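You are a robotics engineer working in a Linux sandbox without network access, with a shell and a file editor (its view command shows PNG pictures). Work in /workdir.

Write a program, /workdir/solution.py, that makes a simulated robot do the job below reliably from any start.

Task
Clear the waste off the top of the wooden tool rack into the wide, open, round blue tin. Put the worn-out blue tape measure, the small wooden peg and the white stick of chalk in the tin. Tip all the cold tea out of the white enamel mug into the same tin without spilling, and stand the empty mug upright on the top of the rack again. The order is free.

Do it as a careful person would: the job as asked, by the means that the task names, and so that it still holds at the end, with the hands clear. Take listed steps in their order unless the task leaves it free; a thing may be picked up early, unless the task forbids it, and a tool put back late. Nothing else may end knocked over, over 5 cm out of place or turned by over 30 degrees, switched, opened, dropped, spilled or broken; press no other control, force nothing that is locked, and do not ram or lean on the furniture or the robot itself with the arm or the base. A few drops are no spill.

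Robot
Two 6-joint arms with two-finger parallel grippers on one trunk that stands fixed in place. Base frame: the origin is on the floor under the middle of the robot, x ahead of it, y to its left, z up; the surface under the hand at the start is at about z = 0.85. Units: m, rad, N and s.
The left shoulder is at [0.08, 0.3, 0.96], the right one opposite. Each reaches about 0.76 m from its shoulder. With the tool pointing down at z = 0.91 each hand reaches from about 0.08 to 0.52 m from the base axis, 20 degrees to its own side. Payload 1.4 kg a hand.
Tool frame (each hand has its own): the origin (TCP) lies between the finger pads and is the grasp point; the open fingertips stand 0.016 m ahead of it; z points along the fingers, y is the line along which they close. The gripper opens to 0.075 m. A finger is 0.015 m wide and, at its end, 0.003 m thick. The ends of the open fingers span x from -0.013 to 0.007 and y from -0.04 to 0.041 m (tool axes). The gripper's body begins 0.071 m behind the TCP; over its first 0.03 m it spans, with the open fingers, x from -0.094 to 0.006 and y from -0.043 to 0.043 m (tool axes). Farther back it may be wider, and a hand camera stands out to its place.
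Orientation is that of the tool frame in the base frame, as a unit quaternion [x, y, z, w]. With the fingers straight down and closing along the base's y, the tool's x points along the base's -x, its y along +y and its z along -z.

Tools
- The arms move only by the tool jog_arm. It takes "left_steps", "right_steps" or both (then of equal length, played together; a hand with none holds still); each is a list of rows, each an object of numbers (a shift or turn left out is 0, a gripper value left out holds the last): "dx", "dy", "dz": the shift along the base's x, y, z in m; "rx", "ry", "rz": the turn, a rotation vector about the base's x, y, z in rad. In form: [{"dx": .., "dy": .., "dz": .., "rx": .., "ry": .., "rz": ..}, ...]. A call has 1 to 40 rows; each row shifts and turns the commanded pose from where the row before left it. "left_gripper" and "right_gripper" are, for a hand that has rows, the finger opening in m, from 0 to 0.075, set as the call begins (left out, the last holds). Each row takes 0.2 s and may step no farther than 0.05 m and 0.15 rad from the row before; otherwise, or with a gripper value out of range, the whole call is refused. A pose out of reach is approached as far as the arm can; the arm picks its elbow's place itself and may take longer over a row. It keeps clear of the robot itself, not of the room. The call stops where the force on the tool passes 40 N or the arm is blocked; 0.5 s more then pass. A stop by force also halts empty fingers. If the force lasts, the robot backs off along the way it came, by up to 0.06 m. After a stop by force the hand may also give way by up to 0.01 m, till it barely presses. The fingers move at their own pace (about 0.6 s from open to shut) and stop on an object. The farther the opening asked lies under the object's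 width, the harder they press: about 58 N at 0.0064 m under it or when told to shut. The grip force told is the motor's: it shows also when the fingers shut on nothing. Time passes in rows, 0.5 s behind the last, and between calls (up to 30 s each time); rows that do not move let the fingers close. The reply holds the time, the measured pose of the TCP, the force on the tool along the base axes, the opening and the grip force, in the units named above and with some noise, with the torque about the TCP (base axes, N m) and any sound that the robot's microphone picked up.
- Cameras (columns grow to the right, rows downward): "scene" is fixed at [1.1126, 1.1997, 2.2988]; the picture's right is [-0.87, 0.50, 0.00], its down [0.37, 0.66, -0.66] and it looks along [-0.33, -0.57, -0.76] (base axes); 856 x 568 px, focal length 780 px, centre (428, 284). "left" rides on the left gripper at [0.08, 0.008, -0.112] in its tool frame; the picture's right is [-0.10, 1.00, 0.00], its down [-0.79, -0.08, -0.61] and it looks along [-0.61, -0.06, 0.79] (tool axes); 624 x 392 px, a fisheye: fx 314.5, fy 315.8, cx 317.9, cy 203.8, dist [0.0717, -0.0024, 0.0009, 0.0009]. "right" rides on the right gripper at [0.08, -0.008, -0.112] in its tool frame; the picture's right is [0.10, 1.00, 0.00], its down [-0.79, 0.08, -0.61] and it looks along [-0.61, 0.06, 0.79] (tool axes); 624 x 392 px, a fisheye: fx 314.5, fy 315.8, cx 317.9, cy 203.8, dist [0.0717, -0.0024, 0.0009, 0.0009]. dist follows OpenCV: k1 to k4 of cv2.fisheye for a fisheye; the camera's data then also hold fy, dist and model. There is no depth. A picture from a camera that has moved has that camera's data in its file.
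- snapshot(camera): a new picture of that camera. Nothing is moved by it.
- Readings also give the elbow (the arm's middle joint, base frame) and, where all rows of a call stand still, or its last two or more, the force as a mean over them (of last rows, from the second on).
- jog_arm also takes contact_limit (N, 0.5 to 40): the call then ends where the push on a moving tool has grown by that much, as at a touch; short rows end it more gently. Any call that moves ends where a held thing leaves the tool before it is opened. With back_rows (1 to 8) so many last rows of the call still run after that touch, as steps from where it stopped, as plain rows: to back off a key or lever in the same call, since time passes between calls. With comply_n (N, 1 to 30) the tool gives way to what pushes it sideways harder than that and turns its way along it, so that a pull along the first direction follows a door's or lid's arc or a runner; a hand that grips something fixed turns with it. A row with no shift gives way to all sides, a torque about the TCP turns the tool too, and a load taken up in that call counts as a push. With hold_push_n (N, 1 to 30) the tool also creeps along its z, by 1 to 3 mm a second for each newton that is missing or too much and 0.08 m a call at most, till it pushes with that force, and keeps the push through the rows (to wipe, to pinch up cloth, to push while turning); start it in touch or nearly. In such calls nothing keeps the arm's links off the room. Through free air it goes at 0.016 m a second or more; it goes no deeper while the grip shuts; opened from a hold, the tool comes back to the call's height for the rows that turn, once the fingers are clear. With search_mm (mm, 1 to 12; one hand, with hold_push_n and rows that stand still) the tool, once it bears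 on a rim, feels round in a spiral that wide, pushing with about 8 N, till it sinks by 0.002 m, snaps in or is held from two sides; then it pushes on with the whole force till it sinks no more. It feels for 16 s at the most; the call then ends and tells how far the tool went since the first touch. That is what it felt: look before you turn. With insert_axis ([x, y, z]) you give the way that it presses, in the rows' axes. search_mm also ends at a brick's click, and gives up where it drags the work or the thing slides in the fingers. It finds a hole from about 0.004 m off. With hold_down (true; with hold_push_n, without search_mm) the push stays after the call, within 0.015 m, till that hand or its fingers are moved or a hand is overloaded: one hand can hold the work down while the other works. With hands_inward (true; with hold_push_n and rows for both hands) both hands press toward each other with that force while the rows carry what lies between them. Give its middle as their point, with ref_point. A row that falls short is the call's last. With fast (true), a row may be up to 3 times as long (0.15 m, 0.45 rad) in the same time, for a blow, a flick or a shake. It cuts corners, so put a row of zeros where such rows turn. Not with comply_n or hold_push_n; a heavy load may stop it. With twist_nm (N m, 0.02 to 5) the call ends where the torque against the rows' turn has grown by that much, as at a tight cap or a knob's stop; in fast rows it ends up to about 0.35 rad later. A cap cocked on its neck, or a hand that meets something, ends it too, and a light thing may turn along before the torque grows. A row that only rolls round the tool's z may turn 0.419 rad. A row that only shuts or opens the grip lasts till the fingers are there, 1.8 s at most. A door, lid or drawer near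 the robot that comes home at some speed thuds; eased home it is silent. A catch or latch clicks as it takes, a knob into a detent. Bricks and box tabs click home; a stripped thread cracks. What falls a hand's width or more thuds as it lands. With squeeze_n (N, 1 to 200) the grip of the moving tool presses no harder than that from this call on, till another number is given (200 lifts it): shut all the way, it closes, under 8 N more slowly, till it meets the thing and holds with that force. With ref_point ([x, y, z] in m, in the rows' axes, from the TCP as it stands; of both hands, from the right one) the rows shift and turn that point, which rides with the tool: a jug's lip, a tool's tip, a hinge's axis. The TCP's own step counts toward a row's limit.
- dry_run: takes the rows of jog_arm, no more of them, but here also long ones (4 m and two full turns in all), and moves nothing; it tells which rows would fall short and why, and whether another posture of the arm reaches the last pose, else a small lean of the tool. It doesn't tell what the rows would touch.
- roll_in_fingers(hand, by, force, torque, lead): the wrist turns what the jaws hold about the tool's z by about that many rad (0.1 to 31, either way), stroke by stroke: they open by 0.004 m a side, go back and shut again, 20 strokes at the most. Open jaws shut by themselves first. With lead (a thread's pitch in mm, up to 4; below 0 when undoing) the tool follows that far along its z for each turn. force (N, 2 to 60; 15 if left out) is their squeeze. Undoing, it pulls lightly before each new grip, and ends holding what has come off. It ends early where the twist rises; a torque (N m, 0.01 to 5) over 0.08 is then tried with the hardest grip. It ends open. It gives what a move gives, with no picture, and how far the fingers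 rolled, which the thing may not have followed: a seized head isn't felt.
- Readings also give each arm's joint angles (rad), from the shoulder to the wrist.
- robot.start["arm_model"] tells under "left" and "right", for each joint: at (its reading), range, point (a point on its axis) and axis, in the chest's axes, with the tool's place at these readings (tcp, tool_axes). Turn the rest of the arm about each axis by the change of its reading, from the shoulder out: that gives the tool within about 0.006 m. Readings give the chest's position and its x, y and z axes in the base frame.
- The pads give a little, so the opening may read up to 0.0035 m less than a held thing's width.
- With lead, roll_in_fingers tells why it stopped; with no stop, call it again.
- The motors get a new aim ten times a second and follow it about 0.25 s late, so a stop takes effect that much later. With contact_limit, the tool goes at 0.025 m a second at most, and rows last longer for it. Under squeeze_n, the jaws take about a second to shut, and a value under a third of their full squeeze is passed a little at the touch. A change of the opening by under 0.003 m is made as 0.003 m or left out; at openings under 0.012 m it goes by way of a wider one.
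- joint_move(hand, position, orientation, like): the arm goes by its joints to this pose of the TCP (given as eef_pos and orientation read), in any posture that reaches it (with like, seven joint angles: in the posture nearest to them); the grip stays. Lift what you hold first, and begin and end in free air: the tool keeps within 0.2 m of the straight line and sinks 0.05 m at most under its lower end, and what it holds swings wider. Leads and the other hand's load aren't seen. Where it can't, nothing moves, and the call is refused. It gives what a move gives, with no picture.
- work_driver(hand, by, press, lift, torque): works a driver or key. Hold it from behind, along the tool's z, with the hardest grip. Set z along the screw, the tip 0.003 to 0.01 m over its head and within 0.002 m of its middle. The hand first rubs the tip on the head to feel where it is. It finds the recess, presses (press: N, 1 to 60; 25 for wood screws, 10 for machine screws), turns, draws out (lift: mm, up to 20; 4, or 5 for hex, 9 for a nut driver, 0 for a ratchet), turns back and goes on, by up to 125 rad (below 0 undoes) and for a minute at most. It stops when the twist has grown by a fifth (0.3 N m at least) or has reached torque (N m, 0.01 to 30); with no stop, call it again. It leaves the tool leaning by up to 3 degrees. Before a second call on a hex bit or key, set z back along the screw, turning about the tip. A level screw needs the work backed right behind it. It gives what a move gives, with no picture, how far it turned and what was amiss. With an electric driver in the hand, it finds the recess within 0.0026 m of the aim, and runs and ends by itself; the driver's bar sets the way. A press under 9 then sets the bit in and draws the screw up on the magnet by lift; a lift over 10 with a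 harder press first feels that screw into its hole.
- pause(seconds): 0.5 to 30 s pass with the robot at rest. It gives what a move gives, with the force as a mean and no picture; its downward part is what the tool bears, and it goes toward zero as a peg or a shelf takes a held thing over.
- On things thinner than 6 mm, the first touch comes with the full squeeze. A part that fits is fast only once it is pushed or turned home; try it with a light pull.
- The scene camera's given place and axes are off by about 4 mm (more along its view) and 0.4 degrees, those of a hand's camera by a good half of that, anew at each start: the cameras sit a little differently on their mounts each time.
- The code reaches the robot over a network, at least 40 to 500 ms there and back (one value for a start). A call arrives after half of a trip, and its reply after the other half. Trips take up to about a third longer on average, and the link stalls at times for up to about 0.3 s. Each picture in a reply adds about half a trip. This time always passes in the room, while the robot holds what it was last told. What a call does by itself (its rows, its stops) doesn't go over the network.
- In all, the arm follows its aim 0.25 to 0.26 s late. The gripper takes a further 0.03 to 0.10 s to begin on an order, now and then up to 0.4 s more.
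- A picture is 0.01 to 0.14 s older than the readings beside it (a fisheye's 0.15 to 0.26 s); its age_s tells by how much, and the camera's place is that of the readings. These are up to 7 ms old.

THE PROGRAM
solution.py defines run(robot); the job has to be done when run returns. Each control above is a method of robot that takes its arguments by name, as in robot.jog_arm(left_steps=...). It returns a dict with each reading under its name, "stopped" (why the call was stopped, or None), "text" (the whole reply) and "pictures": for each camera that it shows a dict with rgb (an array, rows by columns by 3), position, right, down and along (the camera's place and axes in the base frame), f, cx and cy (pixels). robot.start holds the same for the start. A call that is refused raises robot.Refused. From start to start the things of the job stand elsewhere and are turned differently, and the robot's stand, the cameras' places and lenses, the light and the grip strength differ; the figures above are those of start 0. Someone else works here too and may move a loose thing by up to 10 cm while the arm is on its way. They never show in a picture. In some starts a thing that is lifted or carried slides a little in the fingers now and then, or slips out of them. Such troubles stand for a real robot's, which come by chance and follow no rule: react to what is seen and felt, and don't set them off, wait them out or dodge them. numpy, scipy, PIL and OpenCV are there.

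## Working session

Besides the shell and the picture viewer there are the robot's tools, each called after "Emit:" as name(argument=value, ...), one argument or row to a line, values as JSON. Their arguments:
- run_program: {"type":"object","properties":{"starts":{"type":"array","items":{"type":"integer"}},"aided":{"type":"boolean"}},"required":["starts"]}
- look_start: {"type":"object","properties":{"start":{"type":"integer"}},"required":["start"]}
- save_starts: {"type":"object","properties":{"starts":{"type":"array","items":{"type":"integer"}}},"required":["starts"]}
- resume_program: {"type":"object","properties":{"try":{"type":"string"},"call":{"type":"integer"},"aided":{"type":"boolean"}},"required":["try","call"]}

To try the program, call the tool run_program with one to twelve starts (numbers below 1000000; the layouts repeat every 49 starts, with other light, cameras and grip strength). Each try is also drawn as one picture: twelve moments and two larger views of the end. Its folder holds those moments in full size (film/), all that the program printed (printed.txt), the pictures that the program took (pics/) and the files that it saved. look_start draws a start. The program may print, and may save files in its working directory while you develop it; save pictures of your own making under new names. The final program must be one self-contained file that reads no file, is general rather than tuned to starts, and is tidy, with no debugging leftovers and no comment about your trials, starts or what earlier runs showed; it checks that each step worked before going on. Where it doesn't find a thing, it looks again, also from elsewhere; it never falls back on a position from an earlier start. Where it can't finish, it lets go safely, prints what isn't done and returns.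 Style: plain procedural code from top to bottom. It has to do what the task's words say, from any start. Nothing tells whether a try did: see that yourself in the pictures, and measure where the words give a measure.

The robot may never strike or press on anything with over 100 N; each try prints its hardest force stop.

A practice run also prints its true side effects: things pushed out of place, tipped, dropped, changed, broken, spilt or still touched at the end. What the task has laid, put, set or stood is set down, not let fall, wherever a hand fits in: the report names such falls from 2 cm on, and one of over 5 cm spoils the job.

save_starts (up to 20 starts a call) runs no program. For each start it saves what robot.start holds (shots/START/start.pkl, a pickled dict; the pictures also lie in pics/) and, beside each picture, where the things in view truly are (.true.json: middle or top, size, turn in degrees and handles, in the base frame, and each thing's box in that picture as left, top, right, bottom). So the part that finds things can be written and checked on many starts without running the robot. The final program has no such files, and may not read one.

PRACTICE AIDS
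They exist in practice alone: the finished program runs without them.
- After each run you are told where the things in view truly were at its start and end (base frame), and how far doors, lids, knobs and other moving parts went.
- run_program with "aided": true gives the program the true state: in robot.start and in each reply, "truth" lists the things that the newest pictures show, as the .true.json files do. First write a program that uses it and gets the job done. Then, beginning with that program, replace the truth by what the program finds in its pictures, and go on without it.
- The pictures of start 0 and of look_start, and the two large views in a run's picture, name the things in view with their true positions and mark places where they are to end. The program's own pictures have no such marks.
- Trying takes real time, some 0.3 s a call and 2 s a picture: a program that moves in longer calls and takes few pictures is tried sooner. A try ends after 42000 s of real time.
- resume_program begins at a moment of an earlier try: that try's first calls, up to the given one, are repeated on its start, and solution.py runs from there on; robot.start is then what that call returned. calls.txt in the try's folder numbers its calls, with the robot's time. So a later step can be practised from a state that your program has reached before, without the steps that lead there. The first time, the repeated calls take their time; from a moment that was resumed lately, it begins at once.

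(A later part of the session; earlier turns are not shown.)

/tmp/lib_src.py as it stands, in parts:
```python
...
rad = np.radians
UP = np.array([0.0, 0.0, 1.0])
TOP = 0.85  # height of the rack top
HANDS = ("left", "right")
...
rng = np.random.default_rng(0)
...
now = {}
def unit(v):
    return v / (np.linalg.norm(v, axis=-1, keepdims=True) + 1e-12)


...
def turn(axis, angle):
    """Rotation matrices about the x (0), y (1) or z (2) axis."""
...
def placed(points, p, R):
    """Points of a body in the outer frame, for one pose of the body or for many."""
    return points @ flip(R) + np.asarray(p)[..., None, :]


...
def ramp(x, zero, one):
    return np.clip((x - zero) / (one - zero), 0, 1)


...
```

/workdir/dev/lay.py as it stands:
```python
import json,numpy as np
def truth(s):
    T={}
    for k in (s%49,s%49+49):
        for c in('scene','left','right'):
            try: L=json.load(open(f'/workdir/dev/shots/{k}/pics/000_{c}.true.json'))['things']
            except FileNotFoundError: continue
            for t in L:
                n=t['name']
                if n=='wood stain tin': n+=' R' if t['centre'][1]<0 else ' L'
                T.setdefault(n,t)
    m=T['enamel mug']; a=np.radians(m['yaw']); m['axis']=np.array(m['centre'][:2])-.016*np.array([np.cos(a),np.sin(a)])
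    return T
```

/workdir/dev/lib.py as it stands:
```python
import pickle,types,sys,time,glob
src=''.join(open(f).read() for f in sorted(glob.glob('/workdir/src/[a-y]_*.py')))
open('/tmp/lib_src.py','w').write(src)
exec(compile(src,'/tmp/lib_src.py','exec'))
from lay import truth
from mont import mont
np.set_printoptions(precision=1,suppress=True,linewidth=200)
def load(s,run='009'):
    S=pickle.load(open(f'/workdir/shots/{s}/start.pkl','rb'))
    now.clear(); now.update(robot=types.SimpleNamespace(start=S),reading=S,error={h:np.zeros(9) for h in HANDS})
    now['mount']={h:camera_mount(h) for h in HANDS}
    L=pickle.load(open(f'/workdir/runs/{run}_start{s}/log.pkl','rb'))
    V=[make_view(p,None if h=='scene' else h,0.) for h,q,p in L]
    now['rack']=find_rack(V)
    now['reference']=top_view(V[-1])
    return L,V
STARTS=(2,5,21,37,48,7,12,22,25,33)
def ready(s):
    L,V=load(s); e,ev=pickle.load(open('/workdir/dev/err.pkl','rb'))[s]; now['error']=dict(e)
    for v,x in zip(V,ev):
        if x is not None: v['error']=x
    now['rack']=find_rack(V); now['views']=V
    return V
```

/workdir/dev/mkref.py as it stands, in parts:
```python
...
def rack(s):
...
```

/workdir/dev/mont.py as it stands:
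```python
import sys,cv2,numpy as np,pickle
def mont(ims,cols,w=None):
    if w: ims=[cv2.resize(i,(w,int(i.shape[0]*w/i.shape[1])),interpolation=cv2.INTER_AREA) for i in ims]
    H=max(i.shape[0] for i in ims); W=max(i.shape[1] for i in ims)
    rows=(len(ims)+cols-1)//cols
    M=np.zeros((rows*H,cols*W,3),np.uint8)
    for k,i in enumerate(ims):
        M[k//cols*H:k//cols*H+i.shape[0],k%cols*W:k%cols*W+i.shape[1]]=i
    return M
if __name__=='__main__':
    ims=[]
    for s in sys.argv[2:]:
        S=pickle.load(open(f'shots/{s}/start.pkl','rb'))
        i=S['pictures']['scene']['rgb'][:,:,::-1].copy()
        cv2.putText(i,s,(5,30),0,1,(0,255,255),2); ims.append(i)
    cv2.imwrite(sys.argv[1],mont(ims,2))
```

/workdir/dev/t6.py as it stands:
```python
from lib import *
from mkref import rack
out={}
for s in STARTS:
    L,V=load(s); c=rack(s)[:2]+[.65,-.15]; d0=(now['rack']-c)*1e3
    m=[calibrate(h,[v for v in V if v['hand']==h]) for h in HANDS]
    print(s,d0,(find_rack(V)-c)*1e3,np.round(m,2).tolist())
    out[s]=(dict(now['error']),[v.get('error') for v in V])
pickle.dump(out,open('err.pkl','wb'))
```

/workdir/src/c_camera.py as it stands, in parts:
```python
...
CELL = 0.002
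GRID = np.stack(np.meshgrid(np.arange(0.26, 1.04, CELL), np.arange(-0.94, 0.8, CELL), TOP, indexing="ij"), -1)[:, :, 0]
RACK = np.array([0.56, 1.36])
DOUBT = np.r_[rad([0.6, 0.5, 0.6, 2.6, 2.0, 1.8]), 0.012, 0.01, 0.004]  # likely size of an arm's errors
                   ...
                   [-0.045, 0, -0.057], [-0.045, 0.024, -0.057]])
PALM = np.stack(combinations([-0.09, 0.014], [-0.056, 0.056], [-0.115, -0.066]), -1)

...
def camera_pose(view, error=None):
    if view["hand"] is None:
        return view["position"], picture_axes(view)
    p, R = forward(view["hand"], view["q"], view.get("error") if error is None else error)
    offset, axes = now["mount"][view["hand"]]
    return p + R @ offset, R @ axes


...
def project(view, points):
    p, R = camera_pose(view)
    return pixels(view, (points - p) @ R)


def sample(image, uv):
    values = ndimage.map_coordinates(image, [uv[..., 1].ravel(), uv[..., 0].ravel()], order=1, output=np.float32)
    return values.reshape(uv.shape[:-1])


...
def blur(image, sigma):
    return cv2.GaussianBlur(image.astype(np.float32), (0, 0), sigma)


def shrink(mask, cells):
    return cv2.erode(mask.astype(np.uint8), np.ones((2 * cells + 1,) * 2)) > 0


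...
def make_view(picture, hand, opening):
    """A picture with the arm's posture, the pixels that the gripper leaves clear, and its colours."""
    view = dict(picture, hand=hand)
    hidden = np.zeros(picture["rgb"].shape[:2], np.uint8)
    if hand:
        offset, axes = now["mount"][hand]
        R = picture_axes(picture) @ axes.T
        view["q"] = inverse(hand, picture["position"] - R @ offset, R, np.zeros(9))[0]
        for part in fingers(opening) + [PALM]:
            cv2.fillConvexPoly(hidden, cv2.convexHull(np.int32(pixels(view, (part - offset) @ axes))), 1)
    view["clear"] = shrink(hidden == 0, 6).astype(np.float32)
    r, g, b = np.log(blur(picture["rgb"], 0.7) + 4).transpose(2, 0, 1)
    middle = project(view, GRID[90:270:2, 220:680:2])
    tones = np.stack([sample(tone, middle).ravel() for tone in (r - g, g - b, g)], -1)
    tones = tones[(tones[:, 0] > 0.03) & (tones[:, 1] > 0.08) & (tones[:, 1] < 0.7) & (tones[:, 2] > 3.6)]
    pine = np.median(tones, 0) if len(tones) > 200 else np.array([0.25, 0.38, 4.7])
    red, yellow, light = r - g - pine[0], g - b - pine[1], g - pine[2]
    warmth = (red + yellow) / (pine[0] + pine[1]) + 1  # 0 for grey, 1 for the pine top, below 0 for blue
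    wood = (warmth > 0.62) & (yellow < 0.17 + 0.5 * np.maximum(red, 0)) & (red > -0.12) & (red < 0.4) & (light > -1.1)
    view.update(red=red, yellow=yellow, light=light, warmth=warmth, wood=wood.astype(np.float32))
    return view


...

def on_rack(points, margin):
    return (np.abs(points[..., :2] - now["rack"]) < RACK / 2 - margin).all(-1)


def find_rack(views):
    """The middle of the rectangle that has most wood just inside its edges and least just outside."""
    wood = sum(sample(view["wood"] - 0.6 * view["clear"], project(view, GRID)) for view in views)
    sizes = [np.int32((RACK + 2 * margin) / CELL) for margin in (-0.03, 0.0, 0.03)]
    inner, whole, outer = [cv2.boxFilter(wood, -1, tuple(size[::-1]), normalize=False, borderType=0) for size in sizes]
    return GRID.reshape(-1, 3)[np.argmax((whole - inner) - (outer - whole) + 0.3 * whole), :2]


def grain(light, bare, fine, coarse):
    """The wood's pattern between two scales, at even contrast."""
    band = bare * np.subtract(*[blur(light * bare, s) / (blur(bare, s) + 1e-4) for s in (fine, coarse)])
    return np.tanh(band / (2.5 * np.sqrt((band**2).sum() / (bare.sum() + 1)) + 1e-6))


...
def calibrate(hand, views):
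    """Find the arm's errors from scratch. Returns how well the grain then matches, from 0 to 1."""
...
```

View /workdir/dev/m1.png

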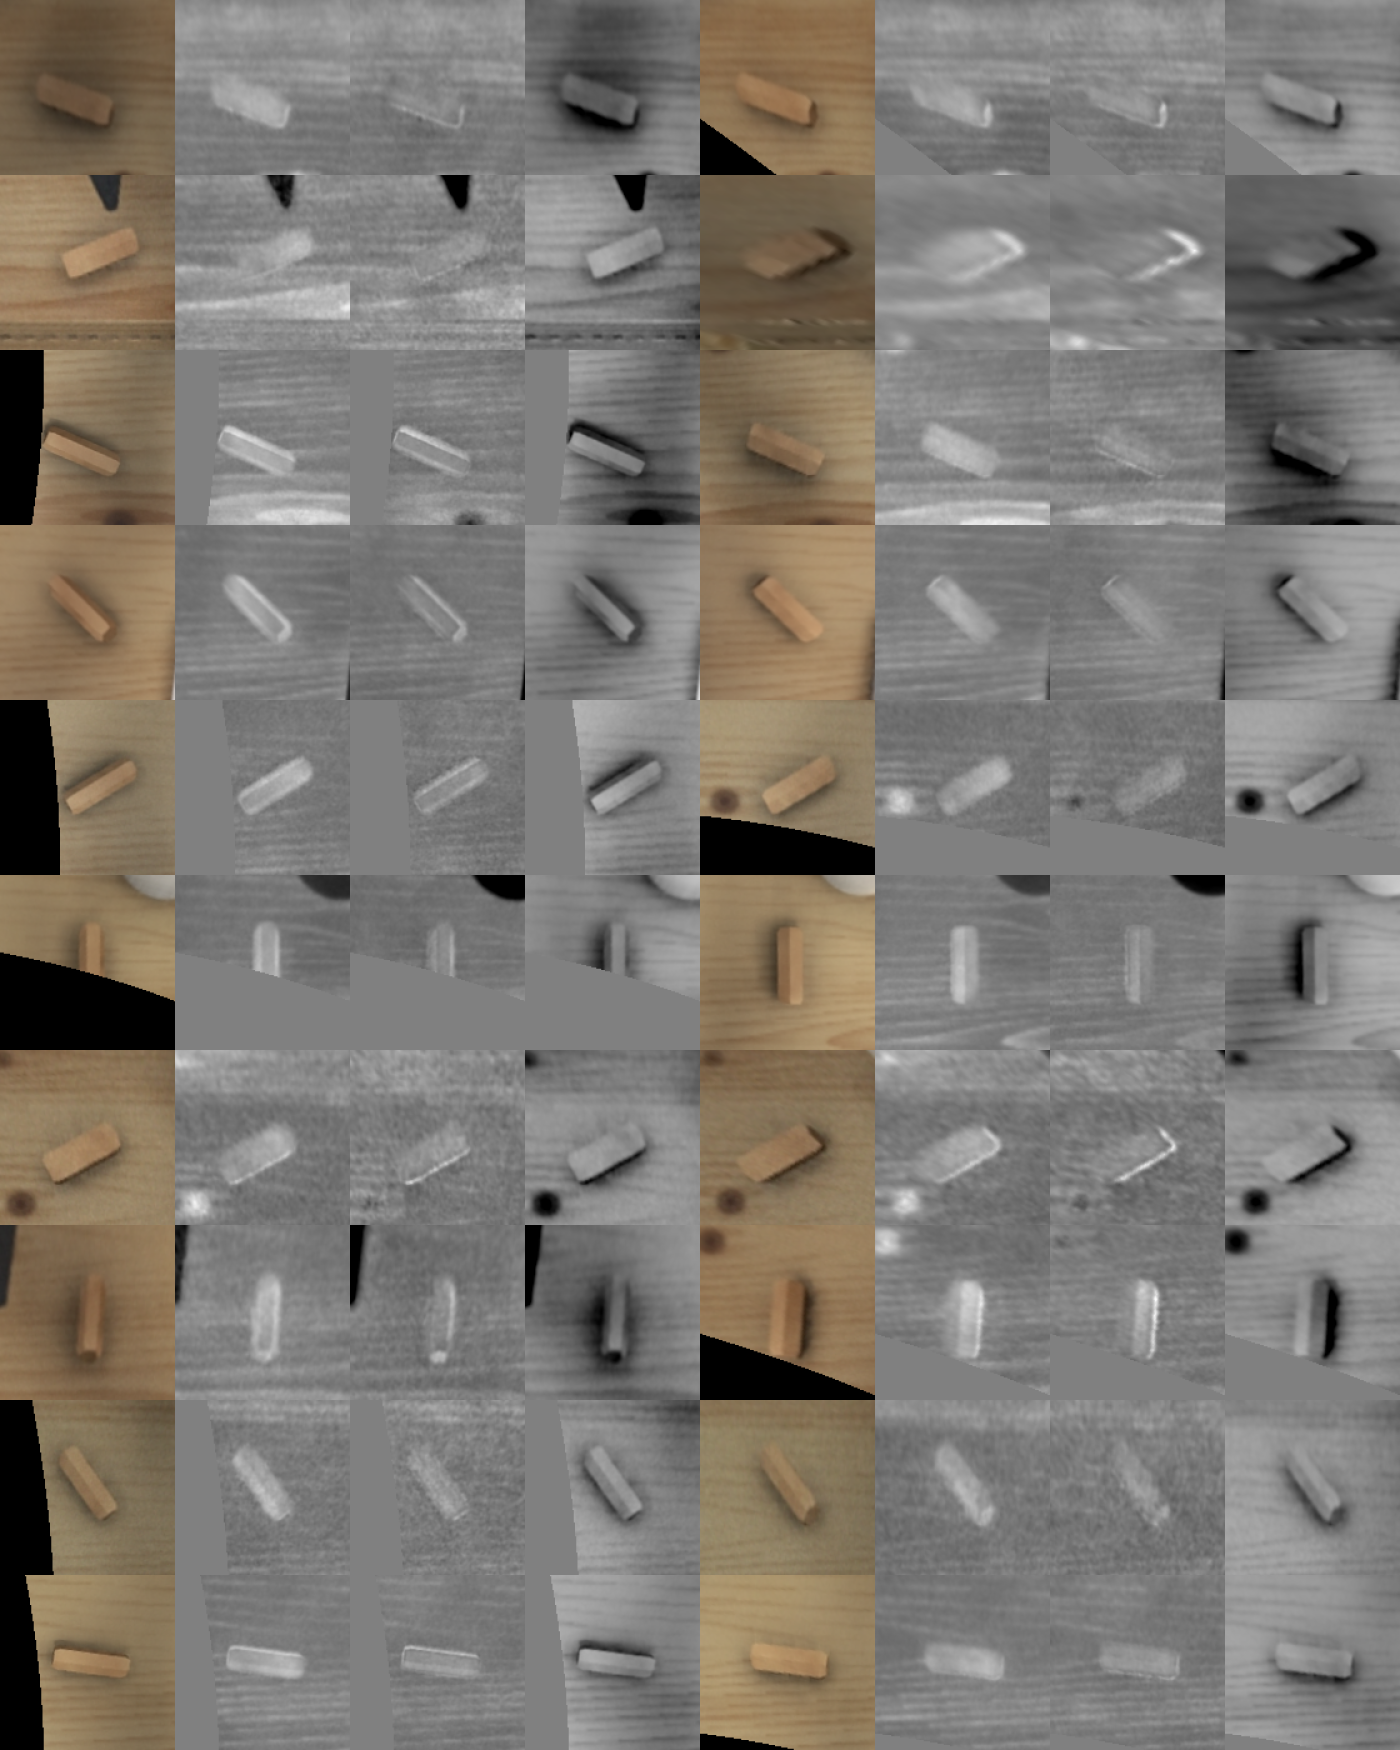

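```bash
cd /workdir; python - <<'E'
s=open('src/c_camera.py').read()
a=s.index('def find_rack('); b=s.index('def grain(')
s=s[:a]+'''def find_rack(view):
    """The middle of the rectangle that is fullest of smooth wood and has least of it just outside."""
    wood, light, clear = [sample(view[name], project(view, GRID)) for name in ("wood", "light", "clear")]
    rough = np.abs(light - blur(light * wood, 5) / (blur(wood, 5) + 1e-4)) > 0.06
    pine = wood * ramp(blur(rough * wood, 10) / (blur(wood, 10) + 1e-4), 0.35, 0.2) * ramp(light, -0.7, -0.4) - 0.4 * clear
    sizes = [np.int32((RACK + 2 * margin) / CELL) for margin in (-0.03, 0.0, 0.03)]
    inner, whole, outer = [cv2.boxFilter(pine, -1, tuple(size[::-1]), normalize=False, borderType=0) for size in sizes]
    return GRID.reshape(-1, 3)[np.argmax(whole + 0.5 * (whole - inner) - 0.5 * (outer - whole)), :2]


'''+s[b:]
open('src/c_camera.py','w').write(s)
E
cd dev; sed -i "s/find_rack(V)/find_rack(V[-1])/" lib.py t6.py; cat > t5.py <<'E'
from lib import *
from mkref import rack
D=[]
for s in range(60):
    S=pickle.load(open(f'/workdir/shots/{s}/start.pkl','rb')); v=make_view(S['pictures']['scene'],None,0)
    d=(find_rack(v)-rack(s)[:2]-[.65,-.15])*1e3; D.append(d)
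    if abs(d).max()>25: print(s,d.round(),end=' ')
print(np.median(D,0))
E
python t5.py
```

```text
0 [-32. -26.] 2 [-10. 280.] 4 [  0. 228.] 6 [   8. -176.] 7 [ -10. -156.] 9 [-18. 312.] 10 [ 12. 272.] 11 [-26.  -2.] 12 [-42. -14.] 13 [  6. 340.] 14 [  2. 296.] 15 [-14.  34.] 18 [ -10. -444.] 19 [-218.  878.] 23 [ -12. -164.] 24 [ -2. 280.] 26 [  -8. -136.] 28 [ -16. -170.] 29 [-28.   0.] 30 [ -14. -184.] 31 [ -4. 292.] 32 [  -4. -132.] 34 [  2. 276.] 35 [-4. 30.] 36 [-10. 260.] 38 [ -20. -170.] 42 [ -4. 272.] 46 [  6. 294.] 49 [ 16. 176.] 50 [-12. 266.] 51 [  6. 268.] 52 [  0. 244.] 53 [ -12. -192.] 54 [ -8. 280.] 56 [  0. -38.] 57 [ -2. 260.] 58 [  6. 280.] [-6.  6.]
```

```bash
cd /workdir; python - <<'E'
s=open('src/c_camera.py').read()
a=s.index('def on_rack('); b=s.index('def grain(')
s=s[:a]+'''def on_rack(points, margin):
    """Whether points lie over the part of the rack top that the arms can work on."""
    return (np.abs(points[..., 0] - now["rack"]) < RACK_DEPTH / 2 - margin) & (np.abs(points[..., 1]) < 0.62)


def find_rack(views):
    """The x of the rack top's middle line: most wood lies just inside its long edges, least just outside."""
    strip = GRID[:, np.abs(GRID[0, :, 1]) < 0.45]
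    wood = sum(sample(view["wood"] - 0.5 * view["clear"], project(view, strip)) for view in views).mean(1)
    inside = RACK_DEPTH / 2 - np.abs(strip[:, :1, 0] - strip[:, 0, 0])
    return strip[np.argmax((np.sign(inside) * (np.abs(inside) < 0.03) + 0.3 * (inside > 0)) @ wood), 0, 0]


'''+s[b:]
s=s.replace("RACK = np.array([0.56, 1.36])","RACK_DEPTH = 0.56")
s=s.replace("np.arange(-0.94, 0.8, CELL)","np.arange(-0.76, 0.7, CELL)").replace("GRID[90:270:2, 220:680:2]","GRID[90:270:2, 140:590:2]")
open('src/c_camera.py','w').write(s)
E
cd dev; sed -i "s/now\['rack'\]=find_rack(V\[-1\]); now\['views'\]/now['rack']=find_rack(V); now['views']/; s/find_rack(V\[-1\])/find_rack(V[-1:])/" lib.py; cat > t5.py <<'E'
from lib import *
from mkref import rack
D=[]
for s in range(60):
    S=pickle.load(open(f'/workdir/shots/{s}/start.pkl','rb')); v=make_view(S['pictures']['scene'],None,0)
    D.append((find_rack([v])-rack(s)[0]-.65)*1e3)
print(np.round(D))
E
python t5.py; cat > t6.py <<'E'
from lib import *
from mkref import rack
out={}
for s in STARTS:
    L,V=load(s); c=rack(s)[0]+.65; d0=(now['rack']-c)*1e3
    m=[calibrate(h,[v for v in V if v['hand']==h]) for h in HANDS]
    print(s,round(d0),round((find_rack(V)-c)*1e3),np.round(m,2).tolist())
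    out[s]=(dict(now['error']),[v.get('error') for v in V])
pickle.dump(out,open('err.pkl','wb'))
E
time python t6.py
cat > t8.py <<'E'
from lib import *
ims=[]
for s in STARTS[:8]:
    V=ready(s); v=V[[3,8][s%2]]
    g=lambda x:np.repeat(np.clip(x,0,255)[...,None],3,2)
    ims.append(np.hstack([v['rgb'][...,::-1]*(.6+.4*v['clear'][...,None]),g(128+v['warmth']*80),g(170+v['light']*100)]).astype(np.uint8)[::-1,::-1])
cv2.imwrite('m1.png',mont(ims[:6],1,1500))
E
python t8.py
```

```text
[ 32.  -6. -12. -10.  -4.   2.   4.  -8.   6.  -8.   8.  -8.  32.   4.  -4. -14.   2.   8. -12. -14.  66. -24.   2. -12.   2.   2.  -8. -20. -16.  52. -14.  -6.  -6.   0.  -2.  -2.  -6.  -8.  -6.
  -4.  14.  -6.  -4.   2.   4.  14.  -6. -16.  78.  14. -14.   8.  -2.  -6. -12. -22.   2.  -4.   0.  -6.]
2 -12 -14 [0.73, 0.72]
5 4 -4 [0.82, 0.8]
21 -24 -22 [0.78, 0.84]
37 -8 -6 [0.52, 0.78]
48 2 -8 [0.58, 0.81]
7 -6 -14 [0.65, 0.78]
12 32 -28 [0.55, 0.74]
22 -2 -12 [0.79, 0.85]
25 2 -2 [0.63, 0.65]
33 0 -12 [0.6, 0.81]
real	1m6.078s
user	1m6.805s
sys	0m5.514s
```

View /workdir/dev/m1.png

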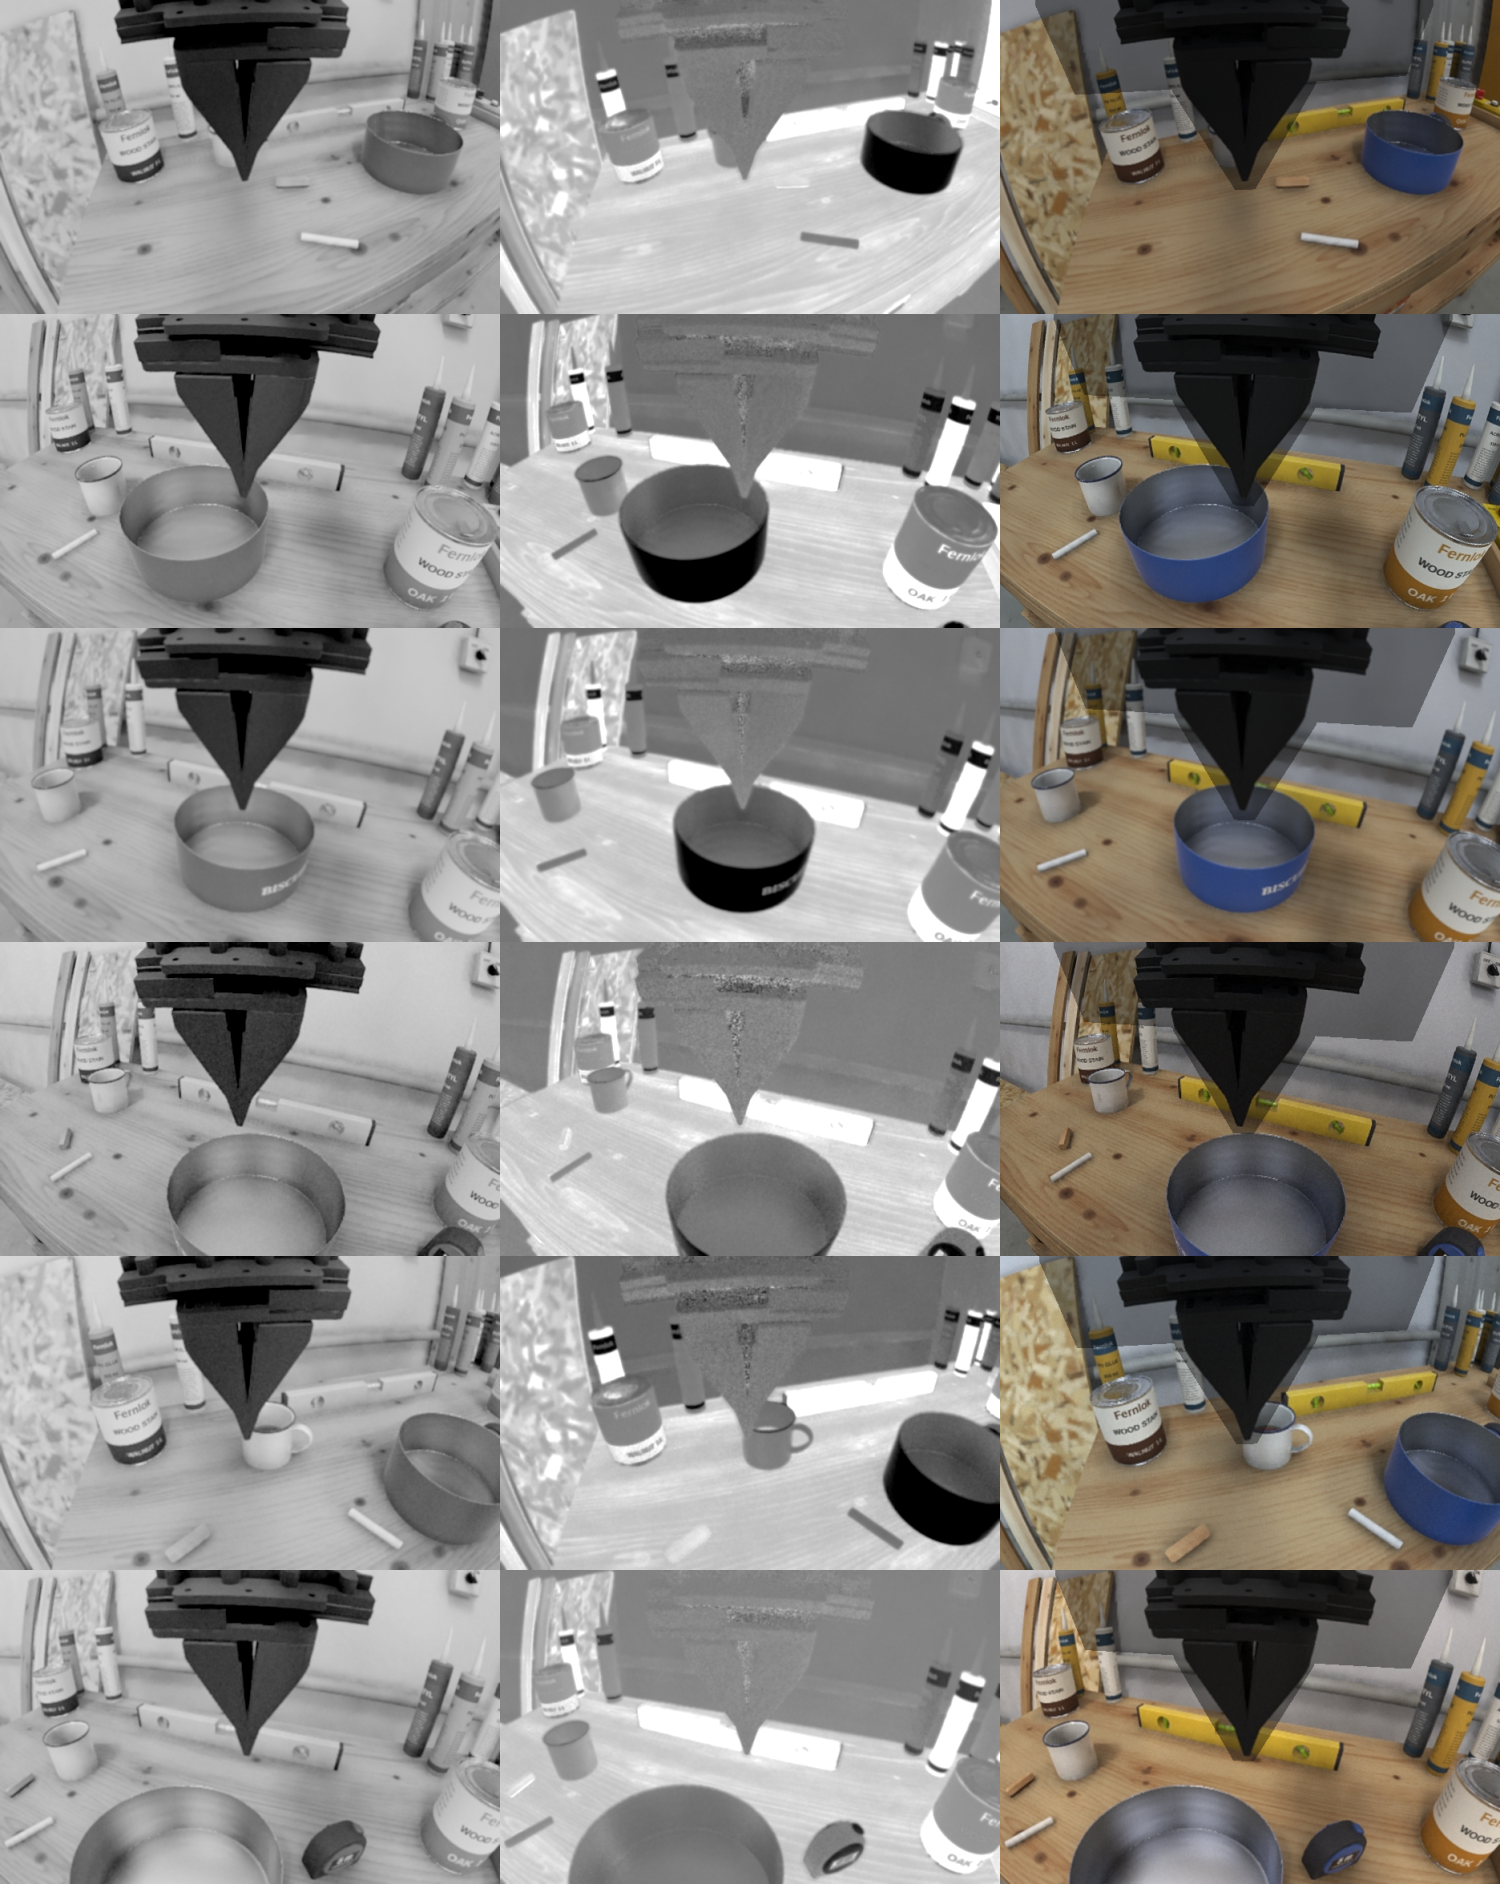

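```bash
cd /workdir; sed -i 's/PALM = np.stack(combinations(\[-0.09, 0.014\], \[-0.056, 0.056\], \[-0.115, -0.066\]), -1)/PALM = np.stack(combinations([-0.09, 0.012], [-0.05, 0.05], [-0.115, -0.072]), -1)/' src/c_camera.py
python - <<'E'
s=open('/workdir/src/c_camera.py').read()
s=s.replace('''    view.update(red=red, yellow=yellow, light=light, warmth=warmth, wood=wood.astype(np.float32))
''','''    cool = ramp(warmth, 0.8, 0.2)
    view.update(light=light, wood=wood.astype(np.float32), cool=cool, blue=ramp(warmth, -0.5, -1.0),
                white=cool * ramp(light, -0.8, -0.4) * ramp(warmth, -0.7, -0.4), dark=cool * ramp(light, -0.3, -0.7),
                orange=np.clip(red / 0.08, -1.0, 2.2) * blur(wood, 1.0),
                plain=(shrink(wood & (red < 0.16) & (yellow < 0.17), 2) * view["clear"]).astype(np.float32))
''')
open('/workdir/src/c_camera.py','w').write(s)
E
cat > src/d_things.py <<'E'


# ---------------------------------------------------------------- finding the things

def ring(radius, z, count=32):
    angle = np.arange(count) * 2 * np.pi / count
    return np.stack([radius * np.cos(angle), radius * np.sin(angle), np.full(count, z)], -1)


def rod(length, radius, sides):
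    end = ring(radius, 0.0, sides)[:, [2, 0, 1]]
    return np.vstack([end + [x, 0, end[:, 2].max()] for x in (-length / 2, length / 2)])


TIN_RADIUS, TIN_HEIGHT, MUG_RADIUS, MUG_HEIGHT = 0.098, 0.085, 0.0405, 0.08
TAPE_FACE = np.clip(ring(0.038, 0.0, 16)[:, :2], [-0.036, -0.0335], [0.036, 0.0335])
HANDLE = np.array([[0.052, 0, 0.068], [0.062, 0, 0.067], [0.07, 0, 0.06], [0.072, 0, 0.05], [0.068, 0, 0.039],
                   [0.06, 0, 0.031], [0.05, 0, 0.026]])
SHAPES = {  # corner points, with the origin under the middle
    "tin": np.vstack([ring(TIN_RADIUS, 0.0), ring(TIN_RADIUS, TIN_HEIGHT)]),
    "mug": np.vstack([ring(0.037, 0.0), ring(0.04, 0.006), ring(0.043, 0.078)]),
    "chalk": rod(0.08, 0.006, 12),
    "peg": rod(0.06, 0.01, 6),
    "tape": np.array([[x, y, z + 0.0335] for x, z in TAPE_FACE for y in (-0.015, 0.015)]),
    "fallen tape": np.array([[x, y, z] for x, y in TAPE_FACE for z in (0.0, 0.031)]),
}
COLOUR = {"tin": "cool", "mug": "white", "chalk": "white", "peg": "orange", "tape": "dark", "fallen tape": "dark"}


def outline(view, shape, p, R, count=48):
    """Points round a convex shape's silhouette and their outward normals, in the shape's own frame."""
    eye = (camera_pose(view)[0] - p) @ R
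    ahead = unit(shape.mean(0) - eye)
    across = unit(np.cross(ahead, [0.3, 0.1, 1.0]))
    flat = (shape - eye) @ np.c_[across, np.cross(ahead, across)] / np.maximum((shape - eye) @ ahead, 1e-3)[:, None]
    hull = cv2.convexHull(np.float32(flat * 100), returnPoints=False).ravel()
    hull = np.r_[hull, hull[0]]
    lengths = np.r_[0, np.cumsum(np.linalg.norm(np.diff(flat[hull], axis=0), axis=1))]
    marks = (np.arange(count) + 0.5) / count * lengths[-1]
    points = np.stack([np.interp(marks, lengths, column) for column in shape[hull].T], -1)
    normals = unit(np.cross(np.diff(shape[hull], axis=0)[np.searchsorted(lengths, marks) - 1], points - eye))
    return points, normals * np.sign(((points - shape.mean(0)) * normals).sum(1))[:, None]


def likeness(name, views, p, R, reach):
    """How well poses of a thing, all close to the first, fit the views, and how much of the thing is in sight."""
    score, sight = np.zeros(len(p)), 0.0
    for view in views:
        eye = camera_pose(view)[0]
        points, normals = outline(view, SHAPES[name], p[0], R[0])
        inner = min(reach, 0.8 * SHAPES[name][:, 1].max())
        probes = points + np.array([-inner, -inner / 2, reach / 2, reach])[:, None, None] * normals
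        uv = project(view, placed(probes.reshape(-1, 3), p, R)).reshape(len(p), 4, -1, 2)
        sharpness = min(1.0, view["f"] / np.linalg.norm(p[0] - eye) / 900) ** 2
        weight = sharpness * sample(view["clear"], uv[0]).min(0) / len(points)
        if weight.sum() < 0.02:
            continue
        step = np.einsum("k,nkm->nm", [0.5, 0.5, -0.5, -0.5], sample(view[COLOUR[name]], uv))
        if name == "peg":
            edge = np.abs(np.einsum("k,nkm->nm", [0.5, 0.5, -0.5, -0.5], sample(view["light"], uv)))
            step = (0.7 * np.tanh(step) + 0.5 * np.tanh(edge / 0.15)) * sample(view["wood"], uv[:, [0, 3]]).min(1)
        score += step @ weight
        sight += weight.sum()
        if name == "mug":
            score += sharpness * rim_likeness(view, p, R, reach)
    return score / (sight + 0.15), sight


def rim_likeness(view, p, R, reach):
    """How well poses of the mug put its rim on a dark line."""
    rim = ring(MUG_RADIUS, MUG_HEIGHT - 0.002, 40)
    normals = unit(np.cross(np.cross(UP, rim), rim - (camera_pose(view)[0] - p[0]) @ R[0]))
    offsets = np.array([-0.003 - reach, -reach / 2, 0, reach / 2, 0.003 + reach])
    uv = project(view, placed((rim + offsets[:, None, None] * normals).reshape(-1, 3), p, R)).reshape(len(p), 5, -1, 2)
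    light = sample(view["light"], uv)
    line = np.tanh((light[:, [0, 4]].min(1) - light[:, 1:4].mean(1)) / 0.5)
    return line @ sample(view["clear"], uv[0]).min(0) / len(rim)


def snap(name, views, p, R, spread):
    """Move a pose, by about spread (a shift and a turn), till the thing's outline lies on the pictures' edges."""
    for scale, reach in ((1.0, 0.01), (0.7, 0.007), (0.45, 0.005), (0.25, 0.003), (0.12, 0.002), (0.06, 0.002)):
        steps = np.vstack([np.zeros(6), rng.normal(size=(20 * np.count_nonzero(spread) ** 2, 6)) * spread * scale])
        turns = Rotation.from_rotvec(steps[:, 3:]).as_matrix()
        middle = R @ SHAPES[name].mean(0)
        score, sight = likeness(name, views, p + steps[:, :3] + middle - turns @ middle, turns @ R, reach)
        step = steps[np.argsort(-score)[:5]].mean(0)
        change = Rotation.from_rotvec(step[3:]).as_matrix()
        p, R = p + step[:3] + middle - change @ middle, change @ R
    score, sight = likeness(name, views, p[None], R[None], 0.004)
    return {"name": name, "p": p, "R": R, "score": score[0], "sight": sight}


def seeds(name, views, allowed, count):
    """Places and turns where the views, laid flat at the thing's mid height, look most like its footprint."""
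    shape, grid = SHAPES[name], GRID[::2, ::2]
    total, weight = 0.0, 0.05
    for view in views:
        uv = project(view, grid + UP * shape[:, 2].mean())
        near = np.minimum(1, view["f"] / np.linalg.norm(grid - camera_pose(view)[0], axis=-1) / 900) ** 2
        clear = sample(view["clear"], uv) * near
        if name == "peg":
            clear = clear * sample(view["wood"], uv)
        total, weight = total + clear * sample(view[COLOUR[name]], uv), weight + clear
    yaws = rad(np.arange(0, 180, 15)) if name in ("chalk", "peg", "tape") else np.zeros(1)
    maps = []
    for yaw in yaws:
        stamp = np.zeros((71, 71), np.uint8)
        corners = (shape @ turn(2, yaw).T)[:, 1::-1] / (2 * CELL) + 35
        cv2.fillConvexPoly(stamp, cv2.convexHull(np.int32(corners.round())), 1)
        margin = cv2.dilate(stamp, np.ones((7, 7))) - stamp
        maps.append(cv2.filter2D(np.float32(total / weight), -1, stamp / stamp.sum() - margin / margin.sum()))
    best = np.where(allowed(grid), np.max(maps, 0), -9)
    peaks = np.argwhere((best == ndimage.maximum_filter(best, 11)) & (best > 0.1))
    peaks = peaks[np.argsort(-best[tuple(peaks.T)])[:count]]
    return [(grid[i, j], turn(2, yaws[np.argmax(np.array(maps)[:, i, j])])) for i, j in peaks]


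def handle_direction(views, p):
    """The mug's turn: where its handle would stand out white in the views and cover no bare wood."""
    R = turn(2, rad(np.arange(0, 360, 4)))
    score = np.zeros(len(R))
    for view in views:
        uv = project(view, placed(HANDLE, p, R))
        body = np.zeros(view["clear"].shape, np.uint8)
        cv2.fillConvexPoly(body, cv2.convexHull(np.int32(project(view, SHAPES["mug"] + p))), 1)
        near = min(1.0, view["f"] / np.linalg.norm(p - camera_pose(view)[0]) / 900)
        evidence = (0.3 * view["white"] - (1 - view["cool"])) * view["clear"] * (body == 0)
        score += near * sample(evidence, uv).mean(1)
    return R[np.argmax(ndimage.gaussian_filter1d(score, 1.0, mode="wrap"))]


def find(name, views, near=None, within=0.14):
    """The best match for a thing that lies on the rack top, anywhere or close to a given place."""
    def allowed(points):
        free = on_rack(points, -0.01)
        if near is not None:
            free &= np.linalg.norm(points[..., :2] - near[:2], axis=-1) < within
        if name != "tin" and "tin" in now["things"]:
            free &= np.linalg.norm(points[..., :2] - now["things"]["tin"]["p"][:2], axis=-1) > TIN_RADIUS
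        return free

    found = []
    for shape in ("tape", "fallen tape") if "tape" in name else (name,):
        size = 0.012 if shape in ("tin", "mug") else 0.006
        spread = np.array([size, size, 0, 0, 0, 0 if shape in ("tin", "mug") else 0.25])
        found += [snap(shape, views, p, R, spread) for p, R in seeds(shape, views, allowed, 4)]
    best = max(found, key=lambda thing: thing["score"], default=None)
    if best and name == "mug":
        best["R"] = handle_direction(views, best["p"])
    now["runners"] = sorted([t["score"] for t in found if np.linalg.norm(t["p"] - best["p"]) > 0.03 or t["name"] != best["name"]] + [0])[-1]
    return best
E
cd dev; cat >> lib.py <<'E'
TN={'tin':'biscuit tin','mug':'enamel mug','chalk':'chalk stick','peg':'beech peg','tape':'tape measure'}
def terr(name,t,T):
    g=T[TN[name]]; c=g['axis'] if name=='mug' else np.array(g['centre'][:2]); yaw=np.degrees(np.arctan2(t['R'][1,0],t['R'][0,0]))-g['yaw']
    yaw=(yaw+180)%360-180 if name=='mug' else 0 if name=='tin' else (yaw+90)%180-90
    return (t['p'][:2]-c)*1e3,yaw
def draw(v,things):
    im=v['rgb'][...,::-1].copy()
    for t in things:
        pts=outline(v,SHAPES[t['name']],t['p'],t['R'])[0]
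        if t['name']=='mug': pts=np.vstack([pts,HANDLE,ring(MUG_RADIUS,MUG_HEIGHT-.002,40)])
        for u in project(v,placed(pts,t['p'],t['R'])):
            if 0<=u[0]<im.shape[1]-1 and 0<=u[1]<im.shape[0]-1: im[int(u[1]+.5),int(u[0]+.5)]=(0,255,0)
    return im
E
cat > t9.py <<'E'
from lib import *
out={}
for s in STARTS:
    V=ready(s); T=truth(s); now['things']={}; t0=time.time(); line=''
    for n in TN:
        t=now['things'][n]=find(n,V); d,y=terr(n,t,T)
        line+=' | %s %.0f %.0f %.0f° %.2f/%.2f'%(t['name'],*d,y,t['score'],now['runners'])
    print(s,line,'%.0fs'%(time.time()-t0)); out[s]=now['things']
pickle.dump(out,open('things.pkl','wb'))
E
python t9.py
```

```text
2  | tin -11 5 0° 0.81/0.04 | mug -9 10 0° 0.46/0.21 | chalk -12 8 0° 0.90/0.22 | peg -229 174 25° 0.49/0.35 | tape -6 -4 -37° 0.29/0.25 4s
5  | tin 6 -11 0° 0.87/0.10 | mug 11 -12 4° 0.61/0.03 | chalk 7 -11 -1° 0.91/0.26 | peg -35 -96 -23° 0.41/0.32 | tape 4 -12 -16° 0.53/0.33 4s
21  | tin -10 4 0° 0.87/0.11 | mug -7 3 5° 0.53/0.06 | chalk -10 4 -0° 0.90/0.28 | peg -69 -30 24° 0.45/0.35 | tape -9 2 1° 0.59/0.35 4s
37  | tin 2 1 0° 0.89/0.04 | mug 8 0 4° 0.59/0.02 | chalk 4 1 -0° 0.82/0.27 | peg 4 2 0° 0.70/0.34 | tape 1 6 28° 0.46/0.28 4s
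48  | tin 4 -11 0° 0.81/0.15 | mug 3 -11 1° 0.49/0.05 | chalk 3 -11 1° 0.69/0.23 | peg 2 -9 0° 0.77/0.28 | tape 0 -9 4° 0.54/0.28 4s
7  | tin -1 -3 0° 0.85/0.01 | mug 3 -3 2° 0.54/0.06 | chalk -1 -2 0° 0.88/0.25 | peg -124 105 88° 0.50/0.33 | tape -1 -5 2° 0.53/0.23 4s
12  | tin -15 0 0° 0.68/0.12 | mug -8 -1 -2° 0.49/0.08 | chalk -15 1 -1° 0.89/0.23 | peg -14 3 -1° 0.70/0.29 | tape -20 -1 -2° 0.56/0.27 4s
22  | tin -7 -3 0° 0.85/0.06 | mug -2 0 2° 0.50/0.00 | chalk -6 -1 1° 0.86/0.20 | peg 344 235 46° 0.26/0.23 | tape -13 1 -2° 0.56/0.23 4s
25  | tin 2 -2 0° 0.83/0.02 | mug 3 1 -3° 0.45/0.00 | chalk 3 -2 0° 0.78/0.22 | peg 3 -2 0° 0.70/0.49 | tape -3 -3 3° 0.42/0.18 5s
33  | tin -2 1 0° 0.73/0.08 | mug 2 -1 2° 0.68/0.01 | chalk 2 -1 -1° 0.94/0.20 | peg 1 -2 -1° 0.72/0.41 | tape 372 -180 28° 0.26/0.26 4s
```

```bash
cd /workdir/dev; cat > t10.py <<'E'
from lib import *
TH=pickle.load(open('things.pkl','rb')); ims=[]
def crop(v,t,r=60):
    im=draw(v,[t]); u=project(v,t['p']+UP*.035); r=int(v['f']*.075/np.linalg.norm(camera_pose(v)[0]-t['p']))
    im=cv2.copyMakeBorder(im,200,200,200,200,0); x,y=np.int32(u)+200
    im=(255*(im/255)**.7).astype(np.uint8)
    return cv2.resize(im[y-r:y+r,x-r:x+r][::-1,::-1],(260,260),interpolation=cv2.INTER_CUBIC)
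for s in (2,5,21,37,48,7,12,22,33):
    V=ready(s); T=truth(s); g=T['tape measure']; off=TH[s]['tin']['p'][:2]-T['biscuit tin']['centre'][:2]
    t=dict(name='tape',p=np.r_[g['centre'][:2]+off,TOP],R=turn(2,rad(g['yaw'])))
    for t,k in((t,2),(TH[s]['mug'],1)):
        vs=[v for v in V[:-1] if sample(v['clear'],project(v,t['p'][None]+UP*.035))[0]>.9]
        vs=sorted(vs,key=lambda v:np.linalg.norm(camera_pose(v)[0]-t['p']))[:k]
        ims+=[crop(v,t) for v in vs]
cv2.imwrite('m1.png',mont(ims,6))
E
python t10.py
```

```text
(no output)
```

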